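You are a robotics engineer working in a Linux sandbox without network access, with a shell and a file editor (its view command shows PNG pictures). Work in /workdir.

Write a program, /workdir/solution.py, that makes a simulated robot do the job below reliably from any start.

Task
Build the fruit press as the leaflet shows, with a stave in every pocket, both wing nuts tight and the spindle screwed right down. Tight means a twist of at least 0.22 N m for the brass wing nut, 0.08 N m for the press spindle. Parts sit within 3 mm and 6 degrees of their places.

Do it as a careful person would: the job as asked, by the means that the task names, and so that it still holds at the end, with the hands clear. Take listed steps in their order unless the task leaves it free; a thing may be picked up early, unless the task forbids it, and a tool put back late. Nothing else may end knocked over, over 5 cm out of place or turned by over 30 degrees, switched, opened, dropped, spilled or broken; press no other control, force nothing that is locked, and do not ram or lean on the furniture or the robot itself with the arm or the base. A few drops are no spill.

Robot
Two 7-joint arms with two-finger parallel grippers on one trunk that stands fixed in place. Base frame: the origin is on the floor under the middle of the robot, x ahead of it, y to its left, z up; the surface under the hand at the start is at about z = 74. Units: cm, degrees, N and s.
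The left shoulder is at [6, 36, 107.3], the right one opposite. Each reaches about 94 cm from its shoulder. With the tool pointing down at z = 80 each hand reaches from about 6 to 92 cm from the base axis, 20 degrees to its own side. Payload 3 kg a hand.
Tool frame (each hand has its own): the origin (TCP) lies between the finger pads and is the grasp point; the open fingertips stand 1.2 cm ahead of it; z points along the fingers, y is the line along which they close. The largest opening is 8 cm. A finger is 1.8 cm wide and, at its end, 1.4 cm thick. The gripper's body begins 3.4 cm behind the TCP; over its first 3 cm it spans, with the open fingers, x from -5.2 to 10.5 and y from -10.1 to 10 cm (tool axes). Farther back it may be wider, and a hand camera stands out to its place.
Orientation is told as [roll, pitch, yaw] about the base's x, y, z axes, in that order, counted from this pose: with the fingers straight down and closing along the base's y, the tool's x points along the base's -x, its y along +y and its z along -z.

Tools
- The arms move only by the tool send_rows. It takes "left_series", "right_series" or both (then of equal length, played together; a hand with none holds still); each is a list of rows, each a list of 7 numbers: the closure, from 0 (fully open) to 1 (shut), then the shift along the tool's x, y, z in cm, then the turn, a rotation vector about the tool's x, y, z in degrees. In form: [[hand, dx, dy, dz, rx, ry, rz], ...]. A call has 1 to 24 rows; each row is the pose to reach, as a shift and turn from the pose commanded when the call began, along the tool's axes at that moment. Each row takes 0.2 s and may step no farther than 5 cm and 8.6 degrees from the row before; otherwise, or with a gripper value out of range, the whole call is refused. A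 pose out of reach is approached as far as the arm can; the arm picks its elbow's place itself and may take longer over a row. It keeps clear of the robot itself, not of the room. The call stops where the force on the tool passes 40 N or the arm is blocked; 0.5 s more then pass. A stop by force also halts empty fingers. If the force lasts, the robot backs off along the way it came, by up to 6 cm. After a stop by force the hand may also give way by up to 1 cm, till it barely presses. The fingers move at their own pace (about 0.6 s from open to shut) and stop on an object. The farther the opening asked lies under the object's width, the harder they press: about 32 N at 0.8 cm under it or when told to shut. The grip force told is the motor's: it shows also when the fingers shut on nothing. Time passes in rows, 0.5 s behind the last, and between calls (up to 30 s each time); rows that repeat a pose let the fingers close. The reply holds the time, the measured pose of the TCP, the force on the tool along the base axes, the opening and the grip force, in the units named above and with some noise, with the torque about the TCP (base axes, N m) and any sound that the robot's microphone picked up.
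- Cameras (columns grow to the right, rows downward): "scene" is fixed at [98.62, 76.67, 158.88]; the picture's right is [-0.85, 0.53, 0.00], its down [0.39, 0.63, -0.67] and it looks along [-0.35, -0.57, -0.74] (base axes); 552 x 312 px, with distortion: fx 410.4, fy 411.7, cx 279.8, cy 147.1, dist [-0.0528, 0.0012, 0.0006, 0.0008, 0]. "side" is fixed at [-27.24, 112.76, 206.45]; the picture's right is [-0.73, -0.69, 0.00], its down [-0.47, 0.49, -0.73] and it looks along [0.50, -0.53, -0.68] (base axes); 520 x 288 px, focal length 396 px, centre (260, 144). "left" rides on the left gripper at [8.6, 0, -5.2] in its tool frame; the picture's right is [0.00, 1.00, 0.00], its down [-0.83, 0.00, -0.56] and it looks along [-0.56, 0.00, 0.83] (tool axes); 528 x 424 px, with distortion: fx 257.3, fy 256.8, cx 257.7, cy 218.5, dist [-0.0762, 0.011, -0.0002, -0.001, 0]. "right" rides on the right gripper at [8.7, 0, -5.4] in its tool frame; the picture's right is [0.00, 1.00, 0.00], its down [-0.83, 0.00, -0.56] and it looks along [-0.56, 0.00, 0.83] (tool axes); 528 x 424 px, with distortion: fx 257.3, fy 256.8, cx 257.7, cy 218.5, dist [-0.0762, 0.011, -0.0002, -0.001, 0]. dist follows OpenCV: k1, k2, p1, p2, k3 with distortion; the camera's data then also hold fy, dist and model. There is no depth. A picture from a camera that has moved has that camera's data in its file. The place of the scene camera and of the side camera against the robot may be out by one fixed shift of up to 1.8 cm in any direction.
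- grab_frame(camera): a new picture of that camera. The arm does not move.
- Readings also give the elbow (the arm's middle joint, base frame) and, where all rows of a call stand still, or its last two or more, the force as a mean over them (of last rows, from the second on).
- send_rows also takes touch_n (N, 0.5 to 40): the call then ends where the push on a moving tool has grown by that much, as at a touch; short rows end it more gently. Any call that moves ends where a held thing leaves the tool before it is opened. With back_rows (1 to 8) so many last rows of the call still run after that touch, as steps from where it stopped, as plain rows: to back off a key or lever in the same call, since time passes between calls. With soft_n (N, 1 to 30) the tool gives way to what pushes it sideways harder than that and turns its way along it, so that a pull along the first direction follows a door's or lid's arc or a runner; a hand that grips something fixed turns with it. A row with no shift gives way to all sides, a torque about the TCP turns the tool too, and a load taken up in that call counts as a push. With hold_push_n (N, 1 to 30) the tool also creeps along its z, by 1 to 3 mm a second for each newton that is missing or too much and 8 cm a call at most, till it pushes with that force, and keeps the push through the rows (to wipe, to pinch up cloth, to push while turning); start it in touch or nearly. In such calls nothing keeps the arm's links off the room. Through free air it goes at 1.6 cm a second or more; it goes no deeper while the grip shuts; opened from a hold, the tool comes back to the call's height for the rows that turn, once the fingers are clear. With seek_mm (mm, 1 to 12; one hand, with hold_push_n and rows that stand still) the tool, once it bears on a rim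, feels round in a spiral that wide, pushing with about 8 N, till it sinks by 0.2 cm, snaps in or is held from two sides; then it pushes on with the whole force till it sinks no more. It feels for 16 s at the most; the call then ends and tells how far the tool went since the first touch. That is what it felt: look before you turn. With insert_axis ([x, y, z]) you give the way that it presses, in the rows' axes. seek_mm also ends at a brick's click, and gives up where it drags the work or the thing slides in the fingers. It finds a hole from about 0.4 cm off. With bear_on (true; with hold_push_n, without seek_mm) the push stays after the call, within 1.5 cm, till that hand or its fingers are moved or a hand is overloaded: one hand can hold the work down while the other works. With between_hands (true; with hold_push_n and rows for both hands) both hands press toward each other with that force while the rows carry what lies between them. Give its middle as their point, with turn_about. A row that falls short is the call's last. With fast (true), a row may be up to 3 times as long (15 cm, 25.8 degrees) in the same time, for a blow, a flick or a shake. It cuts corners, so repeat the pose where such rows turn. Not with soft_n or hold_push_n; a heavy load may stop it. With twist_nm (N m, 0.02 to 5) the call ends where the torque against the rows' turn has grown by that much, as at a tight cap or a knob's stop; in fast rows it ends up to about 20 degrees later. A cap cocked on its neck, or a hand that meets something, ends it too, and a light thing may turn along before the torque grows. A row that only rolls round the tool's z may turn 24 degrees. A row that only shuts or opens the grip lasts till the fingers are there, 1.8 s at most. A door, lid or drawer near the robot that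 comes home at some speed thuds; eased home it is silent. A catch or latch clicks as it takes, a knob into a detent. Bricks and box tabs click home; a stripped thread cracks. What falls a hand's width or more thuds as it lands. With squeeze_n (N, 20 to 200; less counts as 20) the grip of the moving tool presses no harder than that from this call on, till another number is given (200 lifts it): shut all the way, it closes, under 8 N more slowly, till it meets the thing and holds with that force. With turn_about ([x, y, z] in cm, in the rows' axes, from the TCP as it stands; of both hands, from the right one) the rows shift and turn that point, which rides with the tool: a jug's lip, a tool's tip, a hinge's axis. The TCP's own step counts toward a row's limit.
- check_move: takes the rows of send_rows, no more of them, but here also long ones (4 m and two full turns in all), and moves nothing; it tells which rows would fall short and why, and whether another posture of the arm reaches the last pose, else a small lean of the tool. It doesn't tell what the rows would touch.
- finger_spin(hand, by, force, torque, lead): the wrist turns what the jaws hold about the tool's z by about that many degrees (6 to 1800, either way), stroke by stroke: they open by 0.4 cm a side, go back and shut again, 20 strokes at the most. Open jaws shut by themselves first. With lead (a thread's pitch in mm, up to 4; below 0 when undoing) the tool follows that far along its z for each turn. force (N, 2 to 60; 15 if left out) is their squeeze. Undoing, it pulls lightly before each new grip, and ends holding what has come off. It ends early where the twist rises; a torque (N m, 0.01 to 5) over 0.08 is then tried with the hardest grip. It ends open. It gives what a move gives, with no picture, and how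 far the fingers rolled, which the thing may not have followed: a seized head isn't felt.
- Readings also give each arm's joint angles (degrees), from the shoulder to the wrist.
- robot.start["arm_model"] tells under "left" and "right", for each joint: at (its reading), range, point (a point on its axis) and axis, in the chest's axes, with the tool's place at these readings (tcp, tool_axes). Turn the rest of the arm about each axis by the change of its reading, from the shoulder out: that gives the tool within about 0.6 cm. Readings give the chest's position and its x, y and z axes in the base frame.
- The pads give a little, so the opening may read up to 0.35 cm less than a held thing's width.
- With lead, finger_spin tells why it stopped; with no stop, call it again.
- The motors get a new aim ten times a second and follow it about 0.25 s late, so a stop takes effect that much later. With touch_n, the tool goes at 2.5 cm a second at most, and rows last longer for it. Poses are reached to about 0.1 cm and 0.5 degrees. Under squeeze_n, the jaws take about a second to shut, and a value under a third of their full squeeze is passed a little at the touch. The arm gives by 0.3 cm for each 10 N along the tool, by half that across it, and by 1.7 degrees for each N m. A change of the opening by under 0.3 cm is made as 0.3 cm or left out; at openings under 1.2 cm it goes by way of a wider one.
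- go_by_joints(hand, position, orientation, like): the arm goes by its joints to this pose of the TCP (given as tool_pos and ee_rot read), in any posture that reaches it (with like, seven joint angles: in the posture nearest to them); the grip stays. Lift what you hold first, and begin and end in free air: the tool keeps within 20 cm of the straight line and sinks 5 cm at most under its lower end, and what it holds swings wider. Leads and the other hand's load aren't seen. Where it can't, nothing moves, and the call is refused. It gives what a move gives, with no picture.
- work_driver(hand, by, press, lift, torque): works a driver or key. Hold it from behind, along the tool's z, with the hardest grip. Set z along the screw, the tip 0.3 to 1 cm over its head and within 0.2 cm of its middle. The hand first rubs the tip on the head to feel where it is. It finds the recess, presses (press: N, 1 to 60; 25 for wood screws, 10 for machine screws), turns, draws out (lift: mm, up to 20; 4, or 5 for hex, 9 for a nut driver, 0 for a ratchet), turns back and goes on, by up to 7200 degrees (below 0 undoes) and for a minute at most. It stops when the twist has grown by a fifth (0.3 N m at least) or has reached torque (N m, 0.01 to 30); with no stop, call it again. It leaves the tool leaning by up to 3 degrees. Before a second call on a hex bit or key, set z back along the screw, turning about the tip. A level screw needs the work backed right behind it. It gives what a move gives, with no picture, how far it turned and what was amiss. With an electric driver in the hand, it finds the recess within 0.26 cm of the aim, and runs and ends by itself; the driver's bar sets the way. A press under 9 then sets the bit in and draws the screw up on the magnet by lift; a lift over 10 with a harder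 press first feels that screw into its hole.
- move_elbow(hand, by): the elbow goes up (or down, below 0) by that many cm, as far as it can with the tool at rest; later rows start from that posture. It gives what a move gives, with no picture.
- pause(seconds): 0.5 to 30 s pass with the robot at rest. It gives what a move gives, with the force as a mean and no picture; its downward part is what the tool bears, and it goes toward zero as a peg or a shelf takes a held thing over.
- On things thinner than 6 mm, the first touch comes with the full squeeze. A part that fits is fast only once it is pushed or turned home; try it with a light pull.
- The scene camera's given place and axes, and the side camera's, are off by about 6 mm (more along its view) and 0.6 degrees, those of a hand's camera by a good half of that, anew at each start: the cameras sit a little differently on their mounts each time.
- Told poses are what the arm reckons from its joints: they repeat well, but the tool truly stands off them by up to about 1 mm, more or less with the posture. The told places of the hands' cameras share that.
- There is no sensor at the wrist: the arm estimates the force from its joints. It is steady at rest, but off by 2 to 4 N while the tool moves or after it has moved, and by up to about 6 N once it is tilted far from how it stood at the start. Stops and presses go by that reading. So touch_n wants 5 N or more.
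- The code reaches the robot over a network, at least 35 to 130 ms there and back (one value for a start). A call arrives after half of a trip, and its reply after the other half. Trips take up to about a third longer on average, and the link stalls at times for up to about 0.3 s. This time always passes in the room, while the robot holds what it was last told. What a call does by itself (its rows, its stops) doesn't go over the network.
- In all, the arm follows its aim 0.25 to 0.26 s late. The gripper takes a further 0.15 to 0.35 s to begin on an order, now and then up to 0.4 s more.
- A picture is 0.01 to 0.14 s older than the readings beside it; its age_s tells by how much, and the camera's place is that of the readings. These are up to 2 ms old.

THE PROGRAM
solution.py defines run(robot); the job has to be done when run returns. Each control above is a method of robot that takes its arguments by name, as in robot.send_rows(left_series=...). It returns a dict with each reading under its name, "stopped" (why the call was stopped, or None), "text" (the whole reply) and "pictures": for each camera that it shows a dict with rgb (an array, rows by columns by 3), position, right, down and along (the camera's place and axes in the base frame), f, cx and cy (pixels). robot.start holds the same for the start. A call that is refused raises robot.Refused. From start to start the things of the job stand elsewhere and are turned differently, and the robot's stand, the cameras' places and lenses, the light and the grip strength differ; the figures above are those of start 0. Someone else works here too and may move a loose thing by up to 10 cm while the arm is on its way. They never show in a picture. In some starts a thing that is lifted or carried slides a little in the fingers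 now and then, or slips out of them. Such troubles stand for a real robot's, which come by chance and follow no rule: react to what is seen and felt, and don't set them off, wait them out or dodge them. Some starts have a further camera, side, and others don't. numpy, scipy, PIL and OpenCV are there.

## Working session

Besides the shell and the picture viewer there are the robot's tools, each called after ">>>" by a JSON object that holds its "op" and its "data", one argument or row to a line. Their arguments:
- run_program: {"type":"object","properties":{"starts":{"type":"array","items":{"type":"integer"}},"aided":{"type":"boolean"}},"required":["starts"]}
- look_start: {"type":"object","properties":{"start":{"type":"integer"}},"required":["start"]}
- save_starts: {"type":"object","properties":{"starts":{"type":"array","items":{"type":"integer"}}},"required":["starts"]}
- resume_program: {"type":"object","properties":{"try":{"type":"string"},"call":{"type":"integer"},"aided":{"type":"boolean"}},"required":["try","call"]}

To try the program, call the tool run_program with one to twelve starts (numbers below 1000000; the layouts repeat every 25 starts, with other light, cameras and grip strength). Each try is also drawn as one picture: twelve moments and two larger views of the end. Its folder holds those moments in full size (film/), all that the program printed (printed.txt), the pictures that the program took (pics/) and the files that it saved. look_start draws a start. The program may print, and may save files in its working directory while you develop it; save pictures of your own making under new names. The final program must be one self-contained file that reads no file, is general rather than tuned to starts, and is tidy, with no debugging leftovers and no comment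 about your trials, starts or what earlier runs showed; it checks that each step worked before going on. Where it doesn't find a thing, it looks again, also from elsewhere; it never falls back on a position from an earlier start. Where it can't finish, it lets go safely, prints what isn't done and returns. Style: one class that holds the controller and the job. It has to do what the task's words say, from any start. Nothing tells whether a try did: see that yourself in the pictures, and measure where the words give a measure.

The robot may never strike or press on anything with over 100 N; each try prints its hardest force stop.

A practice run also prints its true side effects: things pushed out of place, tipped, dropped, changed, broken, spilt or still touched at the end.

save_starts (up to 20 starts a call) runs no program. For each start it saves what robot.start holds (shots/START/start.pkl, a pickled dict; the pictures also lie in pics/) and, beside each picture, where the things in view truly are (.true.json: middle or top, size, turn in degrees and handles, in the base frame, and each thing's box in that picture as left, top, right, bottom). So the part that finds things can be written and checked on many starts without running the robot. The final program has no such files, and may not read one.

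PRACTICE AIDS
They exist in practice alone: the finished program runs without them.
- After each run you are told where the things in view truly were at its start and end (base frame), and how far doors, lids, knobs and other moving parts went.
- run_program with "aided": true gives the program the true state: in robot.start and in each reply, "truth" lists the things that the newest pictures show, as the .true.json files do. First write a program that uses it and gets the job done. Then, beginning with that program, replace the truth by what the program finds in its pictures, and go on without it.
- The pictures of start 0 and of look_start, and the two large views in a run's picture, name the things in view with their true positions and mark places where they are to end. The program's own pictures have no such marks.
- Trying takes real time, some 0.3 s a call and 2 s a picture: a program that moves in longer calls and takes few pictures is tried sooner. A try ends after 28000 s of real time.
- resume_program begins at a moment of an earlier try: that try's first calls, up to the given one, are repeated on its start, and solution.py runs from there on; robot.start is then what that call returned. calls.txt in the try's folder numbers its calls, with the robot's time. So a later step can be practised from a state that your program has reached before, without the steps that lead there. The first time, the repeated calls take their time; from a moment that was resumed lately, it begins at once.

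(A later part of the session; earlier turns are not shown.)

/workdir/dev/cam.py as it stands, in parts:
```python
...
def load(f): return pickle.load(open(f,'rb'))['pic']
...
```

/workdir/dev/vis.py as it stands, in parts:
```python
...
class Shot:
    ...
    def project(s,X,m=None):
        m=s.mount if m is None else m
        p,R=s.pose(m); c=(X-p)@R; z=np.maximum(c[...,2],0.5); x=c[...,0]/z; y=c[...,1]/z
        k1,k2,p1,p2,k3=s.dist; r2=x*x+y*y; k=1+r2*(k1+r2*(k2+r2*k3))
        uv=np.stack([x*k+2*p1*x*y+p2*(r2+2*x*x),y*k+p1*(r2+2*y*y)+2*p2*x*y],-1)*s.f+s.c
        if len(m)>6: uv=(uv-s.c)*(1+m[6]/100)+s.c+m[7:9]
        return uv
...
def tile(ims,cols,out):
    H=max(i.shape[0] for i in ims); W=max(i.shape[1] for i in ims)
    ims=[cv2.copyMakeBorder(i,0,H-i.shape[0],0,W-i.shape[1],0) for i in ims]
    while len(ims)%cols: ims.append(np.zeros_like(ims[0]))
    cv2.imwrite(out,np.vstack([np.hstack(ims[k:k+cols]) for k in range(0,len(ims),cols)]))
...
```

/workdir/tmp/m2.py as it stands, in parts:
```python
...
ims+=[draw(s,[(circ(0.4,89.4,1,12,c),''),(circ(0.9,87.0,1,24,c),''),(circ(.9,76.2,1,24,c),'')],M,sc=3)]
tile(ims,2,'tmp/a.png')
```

>>> {"op": "run_program", "data": {
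  "starts": [13,14,15,16,17,18,19,20,21,22,23,24]
}}

```text
start 13: the program ran to its end; ended at 7 s after 8 calls; force stops 0; side effects: none; picture: runs/007_start13/film.png
truly, at the start (base frame, cm): press pan middle [65.4, 3.1, 81.7], turned 67.0 degrees; drain plate middle [86.2, -6.1, 75.3], turned 101.0 degrees; beech stave middle [62.0, 43.8, 79.0], turned -80.0 degrees; beech stave middle [63.0, 38.5, 79.0], turned -80.0 degrees; beech stave middle [63.9, 33.1, 79.0], turned -80.0 degrees; beech stave middle [64.9, 27.8, 79.0], turned -80.0 degrees; beech stave middle [66.9, 44.7, 79.0], turned -80.0 degrees; beech stave middle [67.9, 39.3, 79.0], turned -80.0 degrees; beech stave middle [68.8, 34.0, 79.0], turned -80.0 degrees; beech stave middle [69.8, 28.7, 79.0], turned -80.0 degrees; beech stave middle [71.9, 45.5, 79.0], turned -80.0 degrees; beech stave middle [72.8, 40.2, 79.0], turned -80.0 degrees; beech stave middle [73.8, 34.9, 79.0], turned -80.0 degrees; beech stave middle [74.7, 29.6, 79.0], turned -80.0 degrees; red hoop middle [83.4, -25.4, 74.8], turned 57.0 degrees; pressure plate middle [94.1, 38.0, 76.7], turned -101.0 degrees
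truly, at the end (base frame, cm): press pan middle [65.4, 3.1, 81.7], turned 67.0 degrees; drain plate middle [86.2, -6.1, 75.3], turned 101.0 degrees; beech stave middle [62.0, 43.8, 79.0], turned -80.0 degrees; beech stave middle [63.0, 38.5, 79.0], turned -80.0 degrees; beech stave middle [63.9, 33.1, 79.0], turned -80.0 degrees; beech stave middle [64.9, 27.8, 79.0], turned -80.0 degrees; beech stave middle [66.9, 44.7, 79.0], turned -80.0 degrees; beech stave middle [67.9, 39.3, 79.0], turned -80.0 degrees; beech stave middle [68.8, 34.0, 79.0], turned -80.0 degrees; beech stave middle [69.8, 28.7, 79.0], turned -80.0 degrees; beech stave middle [71.9, 45.5, 79.0], turned -80.0 degrees; beech stave middle [72.8, 40.2, 79.0], turned -80.0 degrees; beech stave middle [73.8, 34.9, 79.0], turned -80.0 degrees; beech stave middle [74.7, 29.6, 79.0], turned -80.0 degrees; red hoop middle [83.4, -25.4, 74.8], turned 57.0 degrees; pressure plate middle [94.1, 38.0, 76.7], turned -101.0 degrees

start 14: the program ran to its end; ended at 7 s after 8 calls; force stops 0; side effects: none; picture: runs/007_start14/film.png
truly, at the start (base frame, cm): press pan middle [83.4, 5.1, 81.7], turned -100.0 degrees; drain plate middle [82.6, 31.9, 75.3], turned 42.0 degrees; beech stave middle [59.6, 44.8, 79.0], turned -96.0 degrees; beech stave middle [59.1, 39.5, 79.0], turned -96.0 degrees; beech stave middle [58.6, 34.1, 79.0], turned -96.0 degrees; beech stave middle [58.0, 28.7, 79.0], turned -96.0 degrees; beech stave middle [64.6, 44.3, 79.0], turned -96.0 degrees; beech stave middle [64.1, 39.0, 79.0], turned -96.0 degrees; beech stave middle [63.6, 33.6, 79.0], turned -96.0 degrees; beech stave middle [63.0, 28.2, 79.0], turned -96.0 degrees; beech stave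 middle [69.6, 43.9, 79.0], turned -96.0 degrees; beech stave middle [69.1, 38.5, 79.0], turned -96.0 degrees; beech stave middle [68.5, 33.1, 79.0], turned -96.0 degrees; beech stave middle [68.0, 27.7, 79.0], turned -96.0 degrees; red hoop middle [83.5, -19.2, 74.8], turned 80.0 degrees; pressure plate middle [90.0, 46.7, 76.7], turned -56.0 degrees
truly, at the end (base frame, cm): press pan middle [83.4, 5.1, 81.7], turned -100.0 degrees; drain plate middle [82.6, 31.9, 75.3], turned 42.0 degrees; beech stave middle [59.6, 44.8, 79.0], turned -96.0 degrees; beech stave middle [59.1, 39.5, 79.0], turned -96.0 degrees; beech stave middle [58.6, 34.1, 79.0], turned -96.0 degrees; beech stave middle [58.0, 28.7, 79.0], turned -96.0 degrees; beech stave middle [64.6, 44.3, 79.0], turned -96.0 degrees; beech stave middle [64.1, 39.0, 79.0], turned -96.0 degrees; beech stave middle [63.6, 33.6, 79.0], turned -96.0 degrees; beech stave middle [63.0, 28.2, 79.0], turned -96.0 degrees; beech stave middle [69.6, 43.9, 79.0], turned -96.0 degrees; beech stave middle [69.1, 38.5, 79.0], turned -96.0 degrees; beech stave middle [68.5, 33.1, 79.0], turned -96.0 degrees; beech stave middle [68.0, 27.7, 79.0], turned -96.0 degrees; red hoop middle [83.5, -19.2, 74.8], turned 80.0 degrees; pressure plate middle [90.0, 46.7, 76.7], turned -56.0 degrees

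start 15: the program ran to its end; ended at 8 s after 8 calls; force stops 0; side effects: none; picture: runs/007_start15/film.png
truly, at the start (base frame, cm): press pan middle [67.3, 8.0, 81.7], turned -19.0 degrees; drain plate middle [81.1, 27.9, 75.3], turned 109.0 degrees; beech stave middle [55.2, 43.4, 79.0], turned -80.0 degrees; beech stave middle [56.2, 38.1, 79.0], turned -80.0 degrees; beech stave middle [57.1, 32.8, 79.0], turned -80.0 degrees; beech stave middle [58.1, 27.5, 79.0], turned -80.0 degrees; beech stave middle [60.1, 44.3, 79.0], turned -80.0 degrees; beech stave middle [61.1, 39.0, 79.0], turned -80.0 degrees; beech stave middle [62.1, 33.7, 79.0], turned -80.0 degrees; beech stave middle [63.0, 28.3, 79.0], turned -80.0 degrees; beech stave middle [65.1, 45.2, 79.0], turned -80.0 degrees; beech stave middle [66.0, 39.9, 79.0], turned -80.0 degrees; beech stave middle [67.0, 34.5, 79.0], turned -80.0 degrees; beech stave middle [67.9, 29.2, 79.0], turned -80.0 degrees; red hoop middle [82.6, -26.5, 74.8], turned 100.0 degrees; pressure plate middle [82.3, 43.4, 76.7], turned -51.0 degrees
truly, at the end (base frame, cm): press pan middle [67.3, 8.0, 81.7], turned -19.0 degrees; drain plate middle [81.1, 27.9, 75.3], turned 109.0 degrees; beech stave middle [55.2, 43.4, 79.0], turned -80.0 degrees; beech stave middle [56.2, 38.1, 79.0], turned -80.0 degrees; beech stave middle [57.1, 32.8, 79.0], turned -80.0 degrees; beech stave middle [58.1, 27.5, 79.0], turned -80.0 degrees; beech stave middle [60.1, 44.3, 79.0], turned -80.0 degrees; beech stave middle [61.1, 39.0, 79.0], turned -80.0 degrees; beech stave middle [62.1, 33.7, 79.0], turned -80.0 degrees; beech stave middle [63.0, 28.3, 79.0], turned -80.0 degrees; beech stave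 middle [65.1, 45.2, 79.0], turned -80.0 degrees; beech stave middle [66.0, 39.9, 79.0], turned -80.0 degrees; beech stave middle [67.0, 34.5, 79.0], turned -80.0 degrees; beech stave middle [67.9, 29.2, 79.0], turned -80.0 degrees; red hoop middle [82.6, -26.5, 74.8], turned 100.0 degrees; pressure plate middle [82.3, 43.4, 76.7], turned -51.0 degrees

start 16: the program ran to its end; ended at 8 s after 8 calls; force stops 0; side effects: none; picture: runs/007_start16/film.png
truly, at the start (base frame, cm): press pan middle [63.9, -3.8, 81.7], turned 122.0 degrees; drain plate middle [85.9, 3.7, 75.3], turned -42.0 degrees; beech stave middle [62.4, 35.1, 79.0], turned -89.0 degrees; beech stave middle [62.5, 29.7, 79.0], turned -89.0 degrees; beech stave middle [62.6, 24.3, 79.0], turned -89.0 degrees; beech stave middle [62.7, 18.9, 79.0], turned -89.0 degrees; beech stave middle [67.4, 35.2, 79.0], turned -89.0 degrees; beech stave middle [67.5, 29.8, 79.0], turned -89.0 degrees; beech stave middle [67.6, 24.4, 79.0], turned -89.0 degrees; beech stave middle [67.7, 19.0, 79.0], turned -89.0 degrees; beech stave middle [72.4, 35.3, 79.0], turned -89.0 degrees; beech stave middle [72.5, 29.9, 79.0], turned -89.0 degrees; beech stave middle [72.6, 24.5, 79.0], turned -89.0 degrees; beech stave middle [72.7, 19.1, 79.0], turned -89.0 degrees; red hoop middle [79.5, -32.9, 74.8], turned -79.0 degrees; pressure plate middle [85.2, 28.1, 76.7], turned 49.0 degrees
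truly, at the end (base frame, cm): press pan middle [63.9, -3.8, 81.7], turned 122.0 degrees; drain plate middle [85.9, 3.7, 75.3], turned -42.0 degrees; beech stave middle [62.4, 35.1, 79.0], turned -89.0 degrees; beech stave middle [62.5, 29.7, 79.0], turned -89.0 degrees; beech stave middle [62.6, 24.3, 79.0], turned -89.0 degrees; beech stave middle [62.7, 18.9, 79.0], turned -89.0 degrees; beech stave middle [67.4, 35.2, 79.0], turned -89.0 degrees; beech stave middle [67.5, 29.8, 79.0], turned -89.0 degrees; beech stave middle [67.6, 24.4, 79.0], turned -89.0 degrees; beech stave middle [67.7, 19.0, 79.0], turned -89.0 degrees; beech stave middle [72.4, 35.3, 79.0], turned -89.0 degrees; beech stave middle [72.5, 29.9, 79.0], turned -89.0 degrees; beech stave middle [72.6, 24.5, 79.0], turned -89.0 degrees; beech stave middle [72.7, 19.1, 79.0], turned -89.0 degrees; red hoop middle [79.5, -32.9, 74.8], turned -79.0 degrees; pressure plate middle [85.2, 28.1, 76.7], turned 49.0 degrees

start 17: the program ran to its end; ended at 8 s after 8 calls; force stops 0; side effects: none; picture: runs/007_start17/film.png
truly, at the start (base frame, cm): press pan middle [74.6, 12.9, 81.7], turned 172.0 degrees; drain plate middle [83.5, 32.6, 75.3], turned 130.0 degrees; beech stave middle [54.6, 49.1, 79.0], turned -94.0 degrees; beech stave middle [54.2, 43.7, 79.0], turned -94.0 degrees; beech stave middle [53.8, 38.3, 79.0], turned -94.0 degrees; beech stave middle [53.3, 32.9, 79.0], turned -94.0 degrees; beech stave middle [59.6, 48.7, 79.0], turned -94.0 degrees; beech stave middle [59.2, 43.3, 79.0], turned -94.0 degrees; beech stave middle [58.7, 37.9, 79.0], turned -94.0 degrees; beech stave middle [58.3, 32.6, 79.0], turned -94.0 degrees; beech stave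 middle [64.6, 48.3, 79.0], turned -94.0 degrees; beech stave middle [64.2, 42.9, 79.0], turned -94.0 degrees; beech stave middle [63.7, 37.5, 79.0], turned -94.0 degrees; beech stave middle [63.3, 32.2, 79.0], turned -94.0 degrees; red hoop middle [74.9, -14.6, 74.8], turned -53.0 degrees; pressure plate middle [80.9, 46.5, 76.7], turned -76.0 degrees
truly, at the end (base frame, cm): press pan middle [74.6, 12.9, 81.7], turned 172.0 degrees; drain plate middle [83.5, 32.6, 75.3], turned 130.0 degrees; beech stave middle [54.6, 49.1, 79.0], turned -94.0 degrees; beech stave middle [54.2, 43.7, 79.0], turned -94.0 degrees; beech stave middle [53.8, 38.3, 79.0], turned -94.0 degrees; beech stave middle [53.3, 32.9, 79.0], turned -94.0 degrees; beech stave middle [59.6, 48.7, 79.0], turned -94.0 degrees; beech stave middle [59.2, 43.3, 79.0], turned -94.0 degrees; beech stave middle [58.7, 37.9, 79.0], turned -94.0 degrees; beech stave middle [58.3, 32.6, 79.0], turned -94.0 degrees; beech stave middle [64.6, 48.3, 79.0], turned -94.0 degrees; beech stave middle [64.2, 42.9, 79.0], turned -94.0 degrees; beech stave middle [63.7, 37.5, 79.0], turned -94.0 degrees; beech stave middle [63.3, 32.2, 79.0], turned -94.0 degrees; red hoop middle [74.9, -14.6, 74.8], turned -53.0 degrees; pressure plate middle [80.9, 46.5, 76.7], turned -76.0 degrees

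start 18: the program ran to its end; ended at 7 s after 8 calls; force stops 0; side effects: none; picture: runs/007_start18/film.png
truly, at the start (base frame, cm): press pan middle [68.0, -4.0, 81.7], turned 67.0 degrees; drain plate middle [83.8, 18.4, 75.3], turned 91.0 degrees; beech stave middle [59.5, 37.6, 79.0], turned -84.0 degrees; beech stave middle [60.0, 32.2, 79.0], turned -84.0 degrees; beech stave middle [60.6, 26.8, 79.0], turned -84.0 degrees; beech stave middle [61.2, 21.4, 79.0], turned -84.0 degrees; beech stave middle [64.5, 38.1, 79.0], turned -84.0 degrees; beech stave middle [65.0, 32.7, 79.0], turned -84.0 degrees; beech stave middle [65.6, 27.3, 79.0], turned -84.0 degrees; beech stave middle [66.1, 22.0, 79.0], turned -84.0 degrees; beech stave middle [69.4, 38.6, 79.0], turned -84.0 degrees; beech stave middle [70.0, 33.2, 79.0], turned -84.0 degrees; beech stave middle [70.5, 27.8, 79.0], turned -84.0 degrees; beech stave middle [71.1, 22.5, 79.0], turned -84.0 degrees; red hoop middle [84.7, -30.1, 74.8], turned -173.0 degrees; pressure plate middle [88.4, 35.9, 76.7], turned -3.0 degrees
truly, at the end (base frame, cm): press pan middle [68.0, -4.0, 81.7], turned 67.0 degrees; drain plate middle [83.8, 18.4, 75.3], turned 91.0 degrees; beech stave middle [59.5, 37.6, 79.0], turned -84.0 degrees; beech stave middle [60.0, 32.2, 79.0], turned -84.0 degrees; beech stave middle [60.6, 26.8, 79.0], turned -84.0 degrees; beech stave middle [61.2, 21.4, 79.0], turned -84.0 degrees; beech stave middle [64.5, 38.1, 79.0], turned -84.0 degrees; beech stave middle [65.0, 32.7, 79.0], turned -84.0 degrees; beech stave middle [65.6, 27.3, 79.0], turned -84.0 degrees; beech stave middle [66.1, 22.0, 79.0], turned -84.0 degrees; beech stave middle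 [69.4, 38.6, 79.0], turned -84.0 degrees; beech stave middle [70.0, 33.2, 79.0], turned -84.0 degrees; beech stave middle [70.5, 27.8, 79.0], turned -84.0 degrees; beech stave middle [71.1, 22.5, 79.0], turned -84.0 degrees; red hoop middle [84.7, -30.1, 74.8], turned -173.0 degrees; pressure plate middle [88.4, 35.9, 76.7], turned -3.0 degrees

start 19: the program ran to its end; ended at 7 s after 8 calls; force stops 0; side effects: none; picture: runs/007_start19/film.png
truly, at the start (base frame, cm): press pan middle [77.2, 8.5, 81.7], turned 1.0 degrees; drain plate middle [79.1, 26.3, 75.3], turned 113.0 degrees; beech stave middle [55.1, 40.0, 79.0], turned -94.0 degrees; beech stave middle [54.7, 34.6, 79.0], turned -94.0 degrees; beech stave middle [54.3, 29.2, 79.0], turned -94.0 degrees; beech stave middle [53.9, 23.9, 79.0], turned -94.0 degrees; beech stave middle [60.1, 39.7, 79.0], turned -94.0 degrees; beech stave middle [59.7, 34.3, 79.0], turned -94.0 degrees; beech stave middle [59.3, 28.9, 79.0], turned -94.0 degrees; beech stave middle [58.9, 23.5, 79.0], turned -94.0 degrees; beech stave middle [65.0, 39.3, 79.0], turned -94.0 degrees; beech stave middle [64.7, 33.9, 79.0], turned -94.0 degrees; beech stave middle [64.3, 28.5, 79.0], turned -94.0 degrees; beech stave middle [63.9, 23.1, 79.0], turned -94.0 degrees; red hoop middle [90.8, -29.4, 74.8], turned 92.0 degrees; pressure plate middle [74.1, 45.1, 76.7], turned 99.0 degrees
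truly, at the end (base frame, cm): press pan middle [77.2, 8.5, 81.7], turned 1.0 degrees; drain plate middle [79.1, 26.3, 75.3], turned 113.0 degrees; beech stave middle [55.1, 40.0, 79.0], turned -94.0 degrees; beech stave middle [54.7, 34.6, 79.0], turned -94.0 degrees; beech stave middle [54.3, 29.2, 79.0], turned -94.0 degrees; beech stave middle [53.9, 23.9, 79.0], turned -94.0 degrees; beech stave middle [60.1, 39.7, 79.0], turned -94.0 degrees; beech stave middle [59.7, 34.3, 79.0], turned -94.0 degrees; beech stave middle [59.3, 28.9, 79.0], turned -94.0 degrees; beech stave middle [58.9, 23.5, 79.0], turned -94.0 degrees; beech stave middle [65.0, 39.3, 79.0], turned -94.0 degrees; beech stave middle [64.7, 33.9, 79.0], turned -94.0 degrees; beech stave middle [64.3, 28.5, 79.0], turned -94.0 degrees; beech stave middle [63.9, 23.1, 79.0], turned -94.0 degrees; red hoop middle [90.8, -29.4, 74.8], turned 92.0 degrees; pressure plate middle [74.1, 45.1, 76.7], turned 99.0 degrees

start 20: the program ran to its end; ended at 7 s after 8 calls; force stops 0; side effects: none; picture: runs/007_start20/film.png
truly, at the start (base frame, cm): press pan middle [68.8, 6.7, 81.7], turned 63.0 degrees; drain plate middle [90.0, 14.7, 75.3], turned 16.0 degrees; beech stave middle [59.8, 44.6, 79.0], turned -90.0 degrees; beech stave middle [59.8, 39.2, 79.0], turned -90.0 degrees; beech stave middle [59.8, 33.8, 79.0], turned -90.0 degrees; beech stave middle [59.7, 28.4, 79.0], turned -90.0 degrees; beech stave middle [64.8, 44.6, 79.0], turned -90.0 degrees; beech stave middle [64.8, 39.2, 79.0], turned -90.0 degrees; beech stave middle [64.8, 33.8, 79.0], turned -90.0 degrees; beech stave middle [64.7, 28.4, 79.0], turned -90.0 degrees; beech stave middle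 [69.8, 44.6, 79.0], turned -90.0 degrees; beech stave middle [69.8, 39.2, 79.0], turned -90.0 degrees; beech stave middle [69.8, 33.8, 79.0], turned -90.0 degrees; beech stave middle [69.7, 28.4, 79.0], turned -90.0 degrees; red hoop middle [83.3, -19.8, 74.8], turned -109.0 degrees; pressure plate middle [92.0, 30.5, 76.7], turned -50.0 degrees
truly, at the end (base frame, cm): press pan middle [68.8, 6.7, 81.7], turned 63.0 degrees; drain plate middle [90.0, 14.7, 75.3], turned 16.0 degrees; beech stave middle [59.8, 44.6, 79.0], turned -90.0 degrees; beech stave middle [59.8, 39.2, 79.0], turned -90.0 degrees; beech stave middle [59.8, 33.8, 79.0], turned -90.0 degrees; beech stave middle [59.7, 28.4, 79.0], turned -90.0 degrees; beech stave middle [64.8, 44.6, 79.0], turned -90.0 degrees; beech stave middle [64.8, 39.2, 79.0], turned -90.0 degrees; beech stave middle [64.8, 33.8, 79.0], turned -90.0 degrees; beech stave middle [64.7, 28.4, 79.0], turned -90.0 degrees; beech stave middle [69.8, 44.6, 79.0], turned -90.0 degrees; beech stave middle [69.8, 39.2, 79.0], turned -90.0 degrees; beech stave middle [69.8, 33.8, 79.0], turned -90.0 degrees; beech stave middle [69.7, 28.4, 79.0], turned -90.0 degrees; red hoop middle [83.3, -19.8, 74.8], turned -109.0 degrees; pressure plate middle [92.0, 30.5, 76.7], turned -50.0 degrees

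start 21: the program ran to its end; ended at 7 s after 8 calls; force stops 0; side effects: none; picture: runs/007_start21/film.png
truly, at the start (base frame, cm): press pan middle [76.1, -4.4, 81.7], turned -127.0 degrees; drain plate middle [79.0, 21.5, 75.3], turned -173.0 degrees; beech stave middle [58.3, 33.6, 79.0], turned -83.0 degrees; beech stave middle [58.9, 28.2, 79.0], turned -83.0 degrees; beech stave middle [59.6, 22.9, 79.0], turned -83.0 degrees; beech stave middle [60.2, 17.5, 79.0], turned -83.0 degrees; beech stave middle [63.2, 34.2, 79.0], turned -83.0 degrees; beech stave middle [63.9, 28.8, 79.0], turned -83.0 degrees; beech stave middle [64.5, 23.5, 79.0], turned -83.0 degrees; beech stave middle [65.2, 18.1, 79.0], turned -83.0 degrees; beech stave middle [68.2, 34.8, 79.0], turned -83.0 degrees; beech stave middle [68.8, 29.4, 79.0], turned -83.0 degrees; beech stave middle [69.5, 24.1, 79.0], turned -83.0 degrees; beech stave middle [70.1, 18.7, 79.0], turned -83.0 degrees; red hoop middle [84.2, -33.7, 74.8], turned -109.0 degrees; pressure plate middle [81.9, 32.7, 76.7], turned 91.0 degrees
truly, at the end (base frame, cm): press pan middle [76.1, -4.4, 81.7], turned -127.0 degrees; drain plate middle [79.0, 21.5, 75.3], turned -173.0 degrees; beech stave middle [58.3, 33.6, 79.0], turned -83.0 degrees; beech stave middle [58.9, 28.2, 79.0], turned -83.0 degrees; beech stave middle [59.6, 22.9, 79.0], turned -83.0 degrees; beech stave middle [60.2, 17.5, 79.0], turned -83.0 degrees; beech stave middle [63.2, 34.2, 79.0], turned -83.0 degrees; beech stave middle [63.9, 28.8, 79.0], turned -83.0 degrees; beech stave middle [64.5, 23.5, 79.0], turned -83.0 degrees; beech stave middle [65.2, 18.1, 79.0], turned -83.0 degrees; beech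 stave middle [68.2, 34.8, 79.0], turned -83.0 degrees; beech stave middle [68.8, 29.4, 79.0], turned -83.0 degrees; beech stave middle [69.5, 24.1, 79.0], turned -83.0 degrees; beech stave middle [70.1, 18.7, 79.0], turned -83.0 degrees; red hoop middle [84.2, -33.7, 74.8], turned -109.0 degrees; pressure plate middle [81.9, 32.7, 76.7], turned 91.0 degrees

start 22: the program ran to its end; ended at 8 s after 8 calls; force stops 0; side effects: none; picture: runs/007_start22/film.png
truly, at the start (base frame, cm): press pan middle [65.1, 16.5, 81.7], turned 5.0 degrees; drain plate middle [85.5, 21.5, 75.3], turned 15.0 degrees; beech stave middle [51.5, 52.9, 79.0], turned -90.0 degrees; beech stave middle [51.5, 47.5, 79.0], turned -90.0 degrees; beech stave middle [51.5, 42.1, 79.0], turned -90.0 degrees; beech stave middle [51.5, 36.7, 79.0], turned -90.0 degrees; beech stave middle [56.5, 52.9, 79.0], turned -90.0 degrees; beech stave middle [56.5, 47.5, 79.0], turned -90.0 degrees; beech stave middle [56.5, 42.1, 79.0], turned -90.0 degrees; beech stave middle [56.5, 36.7, 79.0], turned -90.0 degrees; beech stave middle [61.5, 52.9, 79.0], turned -90.0 degrees; beech stave middle [61.5, 47.5, 79.0], turned -90.0 degrees; beech stave middle [61.5, 42.1, 79.0], turned -90.0 degrees; beech stave middle [61.5, 36.7, 79.0], turned -90.0 degrees; red hoop middle [74.8, -12.9, 74.8], turned 169.0 degrees; pressure plate middle [82.0, 35.9, 76.7], turned 29.0 degrees
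truly, at the end (base frame, cm): press pan middle [65.1, 16.5, 81.7], turned 5.0 degrees; drain plate middle [85.5, 21.5, 75.3], turned 15.0 degrees; beech stave middle [51.5, 52.9, 79.0], turned -90.0 degrees; beech stave middle [51.5, 47.5, 79.0], turned -90.0 degrees; beech stave middle [51.5, 42.1, 79.0], turned -90.0 degrees; beech stave middle [51.5, 36.7, 79.0], turned -90.0 degrees; beech stave middle [56.5, 52.9, 79.0], turned -90.0 degrees; beech stave middle [56.5, 47.5, 79.0], turned -90.0 degrees; beech stave middle [56.5, 42.1, 79.0], turned -90.0 degrees; beech stave middle [56.5, 36.7, 79.0], turned -90.0 degrees; beech stave middle [61.5, 52.9, 79.0], turned -90.0 degrees; beech stave middle [61.5, 47.5, 79.0], turned -90.0 degrees; beech stave middle [61.5, 42.1, 79.0], turned -90.0 degrees; beech stave middle [61.5, 36.7, 79.0], turned -90.0 degrees; red hoop middle [74.8, -12.9, 74.8], turned 169.0 degrees; pressure plate middle [82.0, 35.9, 76.7], turned 29.0 degrees

start 23: the program ran to its end; ended at 7 s after 8 calls; force stops 0; side effects: none; picture: runs/007_start23/film.png
truly, at the start (base frame, cm): press pan middle [70.7, 3.3, 81.7], turned 115.0 degrees; drain plate middle [50.9, 7.4, 75.3], turned -99.0 degrees; beech stave middle [50.5, 43.1, 79.0], turned -76.0 degrees; beech stave middle [51.8, 37.9, 79.0], turned -76.0 degrees; beech stave middle [53.1, 32.7, 79.0], turned -76.0 degrees; beech stave middle [54.4, 27.4, 79.0], turned -76.0 degrees; beech stave middle [55.3, 44.4, 79.0], turned -76.0 degrees; beech stave middle [56.7, 39.1, 79.0], turned -76.0 degrees; beech stave middle [58.0, 33.9, 79.0], turned -76.0 degrees; beech stave middle [59.3, 28.6, 79.0], turned -76.0 degrees; beech stave middle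 [60.2, 45.6, 79.0], turned -76.0 degrees; beech stave middle [61.5, 40.3, 79.0], turned -76.0 degrees; beech stave middle [62.8, 35.1, 79.0], turned -76.0 degrees; beech stave middle [64.1, 29.9, 79.0], turned -76.0 degrees; red hoop middle [73.8, -27.3, 74.8], turned -58.0 degrees; pressure plate middle [80.9, 33.0, 76.7], turned 68.0 degrees
truly, at the end (base frame, cm): press pan middle [70.7, 3.3, 81.7], turned 115.0 degrees; drain plate middle [50.9, 7.4, 75.3], turned -99.0 degrees; beech stave middle [50.5, 43.1, 79.0], turned -76.0 degrees; beech stave middle [51.8, 37.9, 79.0], turned -76.0 degrees; beech stave middle [53.1, 32.7, 79.0], turned -76.0 degrees; beech stave middle [54.4, 27.4, 79.0], turned -76.0 degrees; beech stave middle [55.3, 44.4, 79.0], turned -76.0 degrees; beech stave middle [56.7, 39.1, 79.0], turned -76.0 degrees; beech stave middle [58.0, 33.9, 79.0], turned -76.0 degrees; beech stave middle [59.3, 28.6, 79.0], turned -76.0 degrees; beech stave middle [60.2, 45.6, 79.0], turned -76.0 degrees; beech stave middle [61.5, 40.3, 79.0], turned -76.0 degrees; beech stave middle [62.8, 35.1, 79.0], turned -76.0 degrees; beech stave middle [64.1, 29.9, 79.0], turned -76.0 degrees; red hoop middle [73.8, -27.3, 74.8], turned -58.0 degrees; pressure plate middle [80.9, 33.0, 76.7], turned 68.0 degrees

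start 24: the program ran to its end; ended at 9 s after 8 calls; force stops 0; side effects: none; picture: runs/007_start24/film.png
truly, at the start (base frame, cm): press pan middle [78.9, 5.5, 81.7], turned 119.0 degrees; drain plate middle [79.6, 34.0, 75.3], turned -22.0 degrees; beech stave middle [58.1, 42.9, 79.0], turned -83.0 degrees; beech stave middle [58.7, 37.6, 79.0], turned -83.0 degrees; beech stave middle [59.4, 32.2, 79.0], turned -83.0 degrees; beech stave middle [60.1, 26.9, 79.0], turned -83.0 degrees; beech stave middle [63.0, 43.6, 79.0], turned -83.0 degrees; beech stave middle [63.7, 38.2, 79.0], turned -83.0 degrees; beech stave middle [64.4, 32.9, 79.0], turned -83.0 degrees; beech stave middle [65.0, 27.5, 79.0], turned -83.0 degrees; beech stave middle [68.0, 44.2, 79.0], turned -83.0 degrees; beech stave middle [68.7, 38.8, 79.0], turned -83.0 degrees; beech stave middle [69.3, 33.5, 79.0], turned -83.0 degrees; beech stave middle [70.0, 28.1, 79.0], turned -83.0 degrees; red hoop middle [86.9, -20.7, 74.8], turned -87.0 degrees; pressure plate middle [83.0, 48.7, 76.7], turned 80.0 degrees
truly, at the end (base frame, cm): press pan middle [78.9, 5.5, 81.7], turned 119.0 degrees; drain plate middle [79.6, 34.0, 75.3], turned -22.0 degrees; beech stave middle [58.1, 42.9, 79.0], turned -83.0 degrees; beech stave middle [58.7, 37.6, 79.0], turned -83.0 degrees; beech stave middle [59.4, 32.2, 79.0], turned -83.0 degrees; beech stave middle [60.1, 26.9, 79.0], turned -83.0 degrees; beech stave middle [63.0, 43.6, 79.0], turned -83.0 degrees; beech stave middle [63.7, 38.2, 79.0], turned -83.0 degrees; beech stave middle [64.4, 32.9, 79.0], turned -83.0 degrees; beech stave middle [65.0, 27.5, 79.0], turned -83.0 degrees; beech stave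 middle [68.0, 44.2, 79.0], turned -83.0 degrees; beech stave middle [68.7, 38.8, 79.0], turned -83.0 degrees; beech stave middle [69.3, 33.5, 79.0], turned -83.0 degrees; beech stave middle [70.0, 28.1, 79.0], turned -83.0 degrees; red hoop middle [86.9, -20.7, 74.8], turned -87.0 degrees; pressure plate middle [83.0, 48.7, 76.7], turned 80.0 degrees
```

```bash
cd /workdir; cat > tmp/top.py <<'E'
import sys,glob,pickle; sys.path.insert(0,'dev')
from vis import *
res=0.3
xs=np.arange(115,30,-res); ys=np.arange(75,-80,-res)
X=np.stack([*np.meshgrid(xs,ys,indexing='ij'),np.full((len(xs),len(ys)),74.7)],-1)
ims=[]
for i in range(1,25):
    d=glob.glob(f'runs/00[67]_start{i}')[0]
    out=np.zeros(X.shape,np.uint8); best=np.full(X.shape[:2],1e9)
    for f in sorted(glob.glob(d+'/v*.pkl')):
        s=Shot(pickle.load(open(f,'rb'))['pic'],np.zeros(6)); uv=s.project(X).astype(np.float32)
        im=cv2.remap(s.rgb,uv[...,0],uv[...,1],cv2.INTER_LINEAR)
        u,v=uv[...,0],uv[...,1]
        ok=(u>0)&(u<527)&(v>0)&(v<400)&((v<292)|((u>180)&(u<355)))
        dist=np.where(ok,np.linalg.norm(X-s.p0,axis=-1),2e9); m=dist<best
        out[m]=im[m][:,::-1]; best=np.minimum(best,dist)
    for y in (36,-36):
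        for r,c in ((78,(0,255,0)),(88,(0,255,255))):
            for a in np.arange(-60,60,2):
                cv2.circle(out,(int((75-(y+r*np.sin(np.radians(a))))/res),int((115-6-r*np.cos(np.radians(a)))/res)),1,c,-1)
    cv2.putText(out,str(i),(5,20),0,0.7,(0,255,255),2); ims.append(out)
tile(ims[:12],3,'tmp/a.png'); tile(ims[12:],3,'tmp/b.png')
E
python3 tmp/top.py
```

```text
(no output)
```

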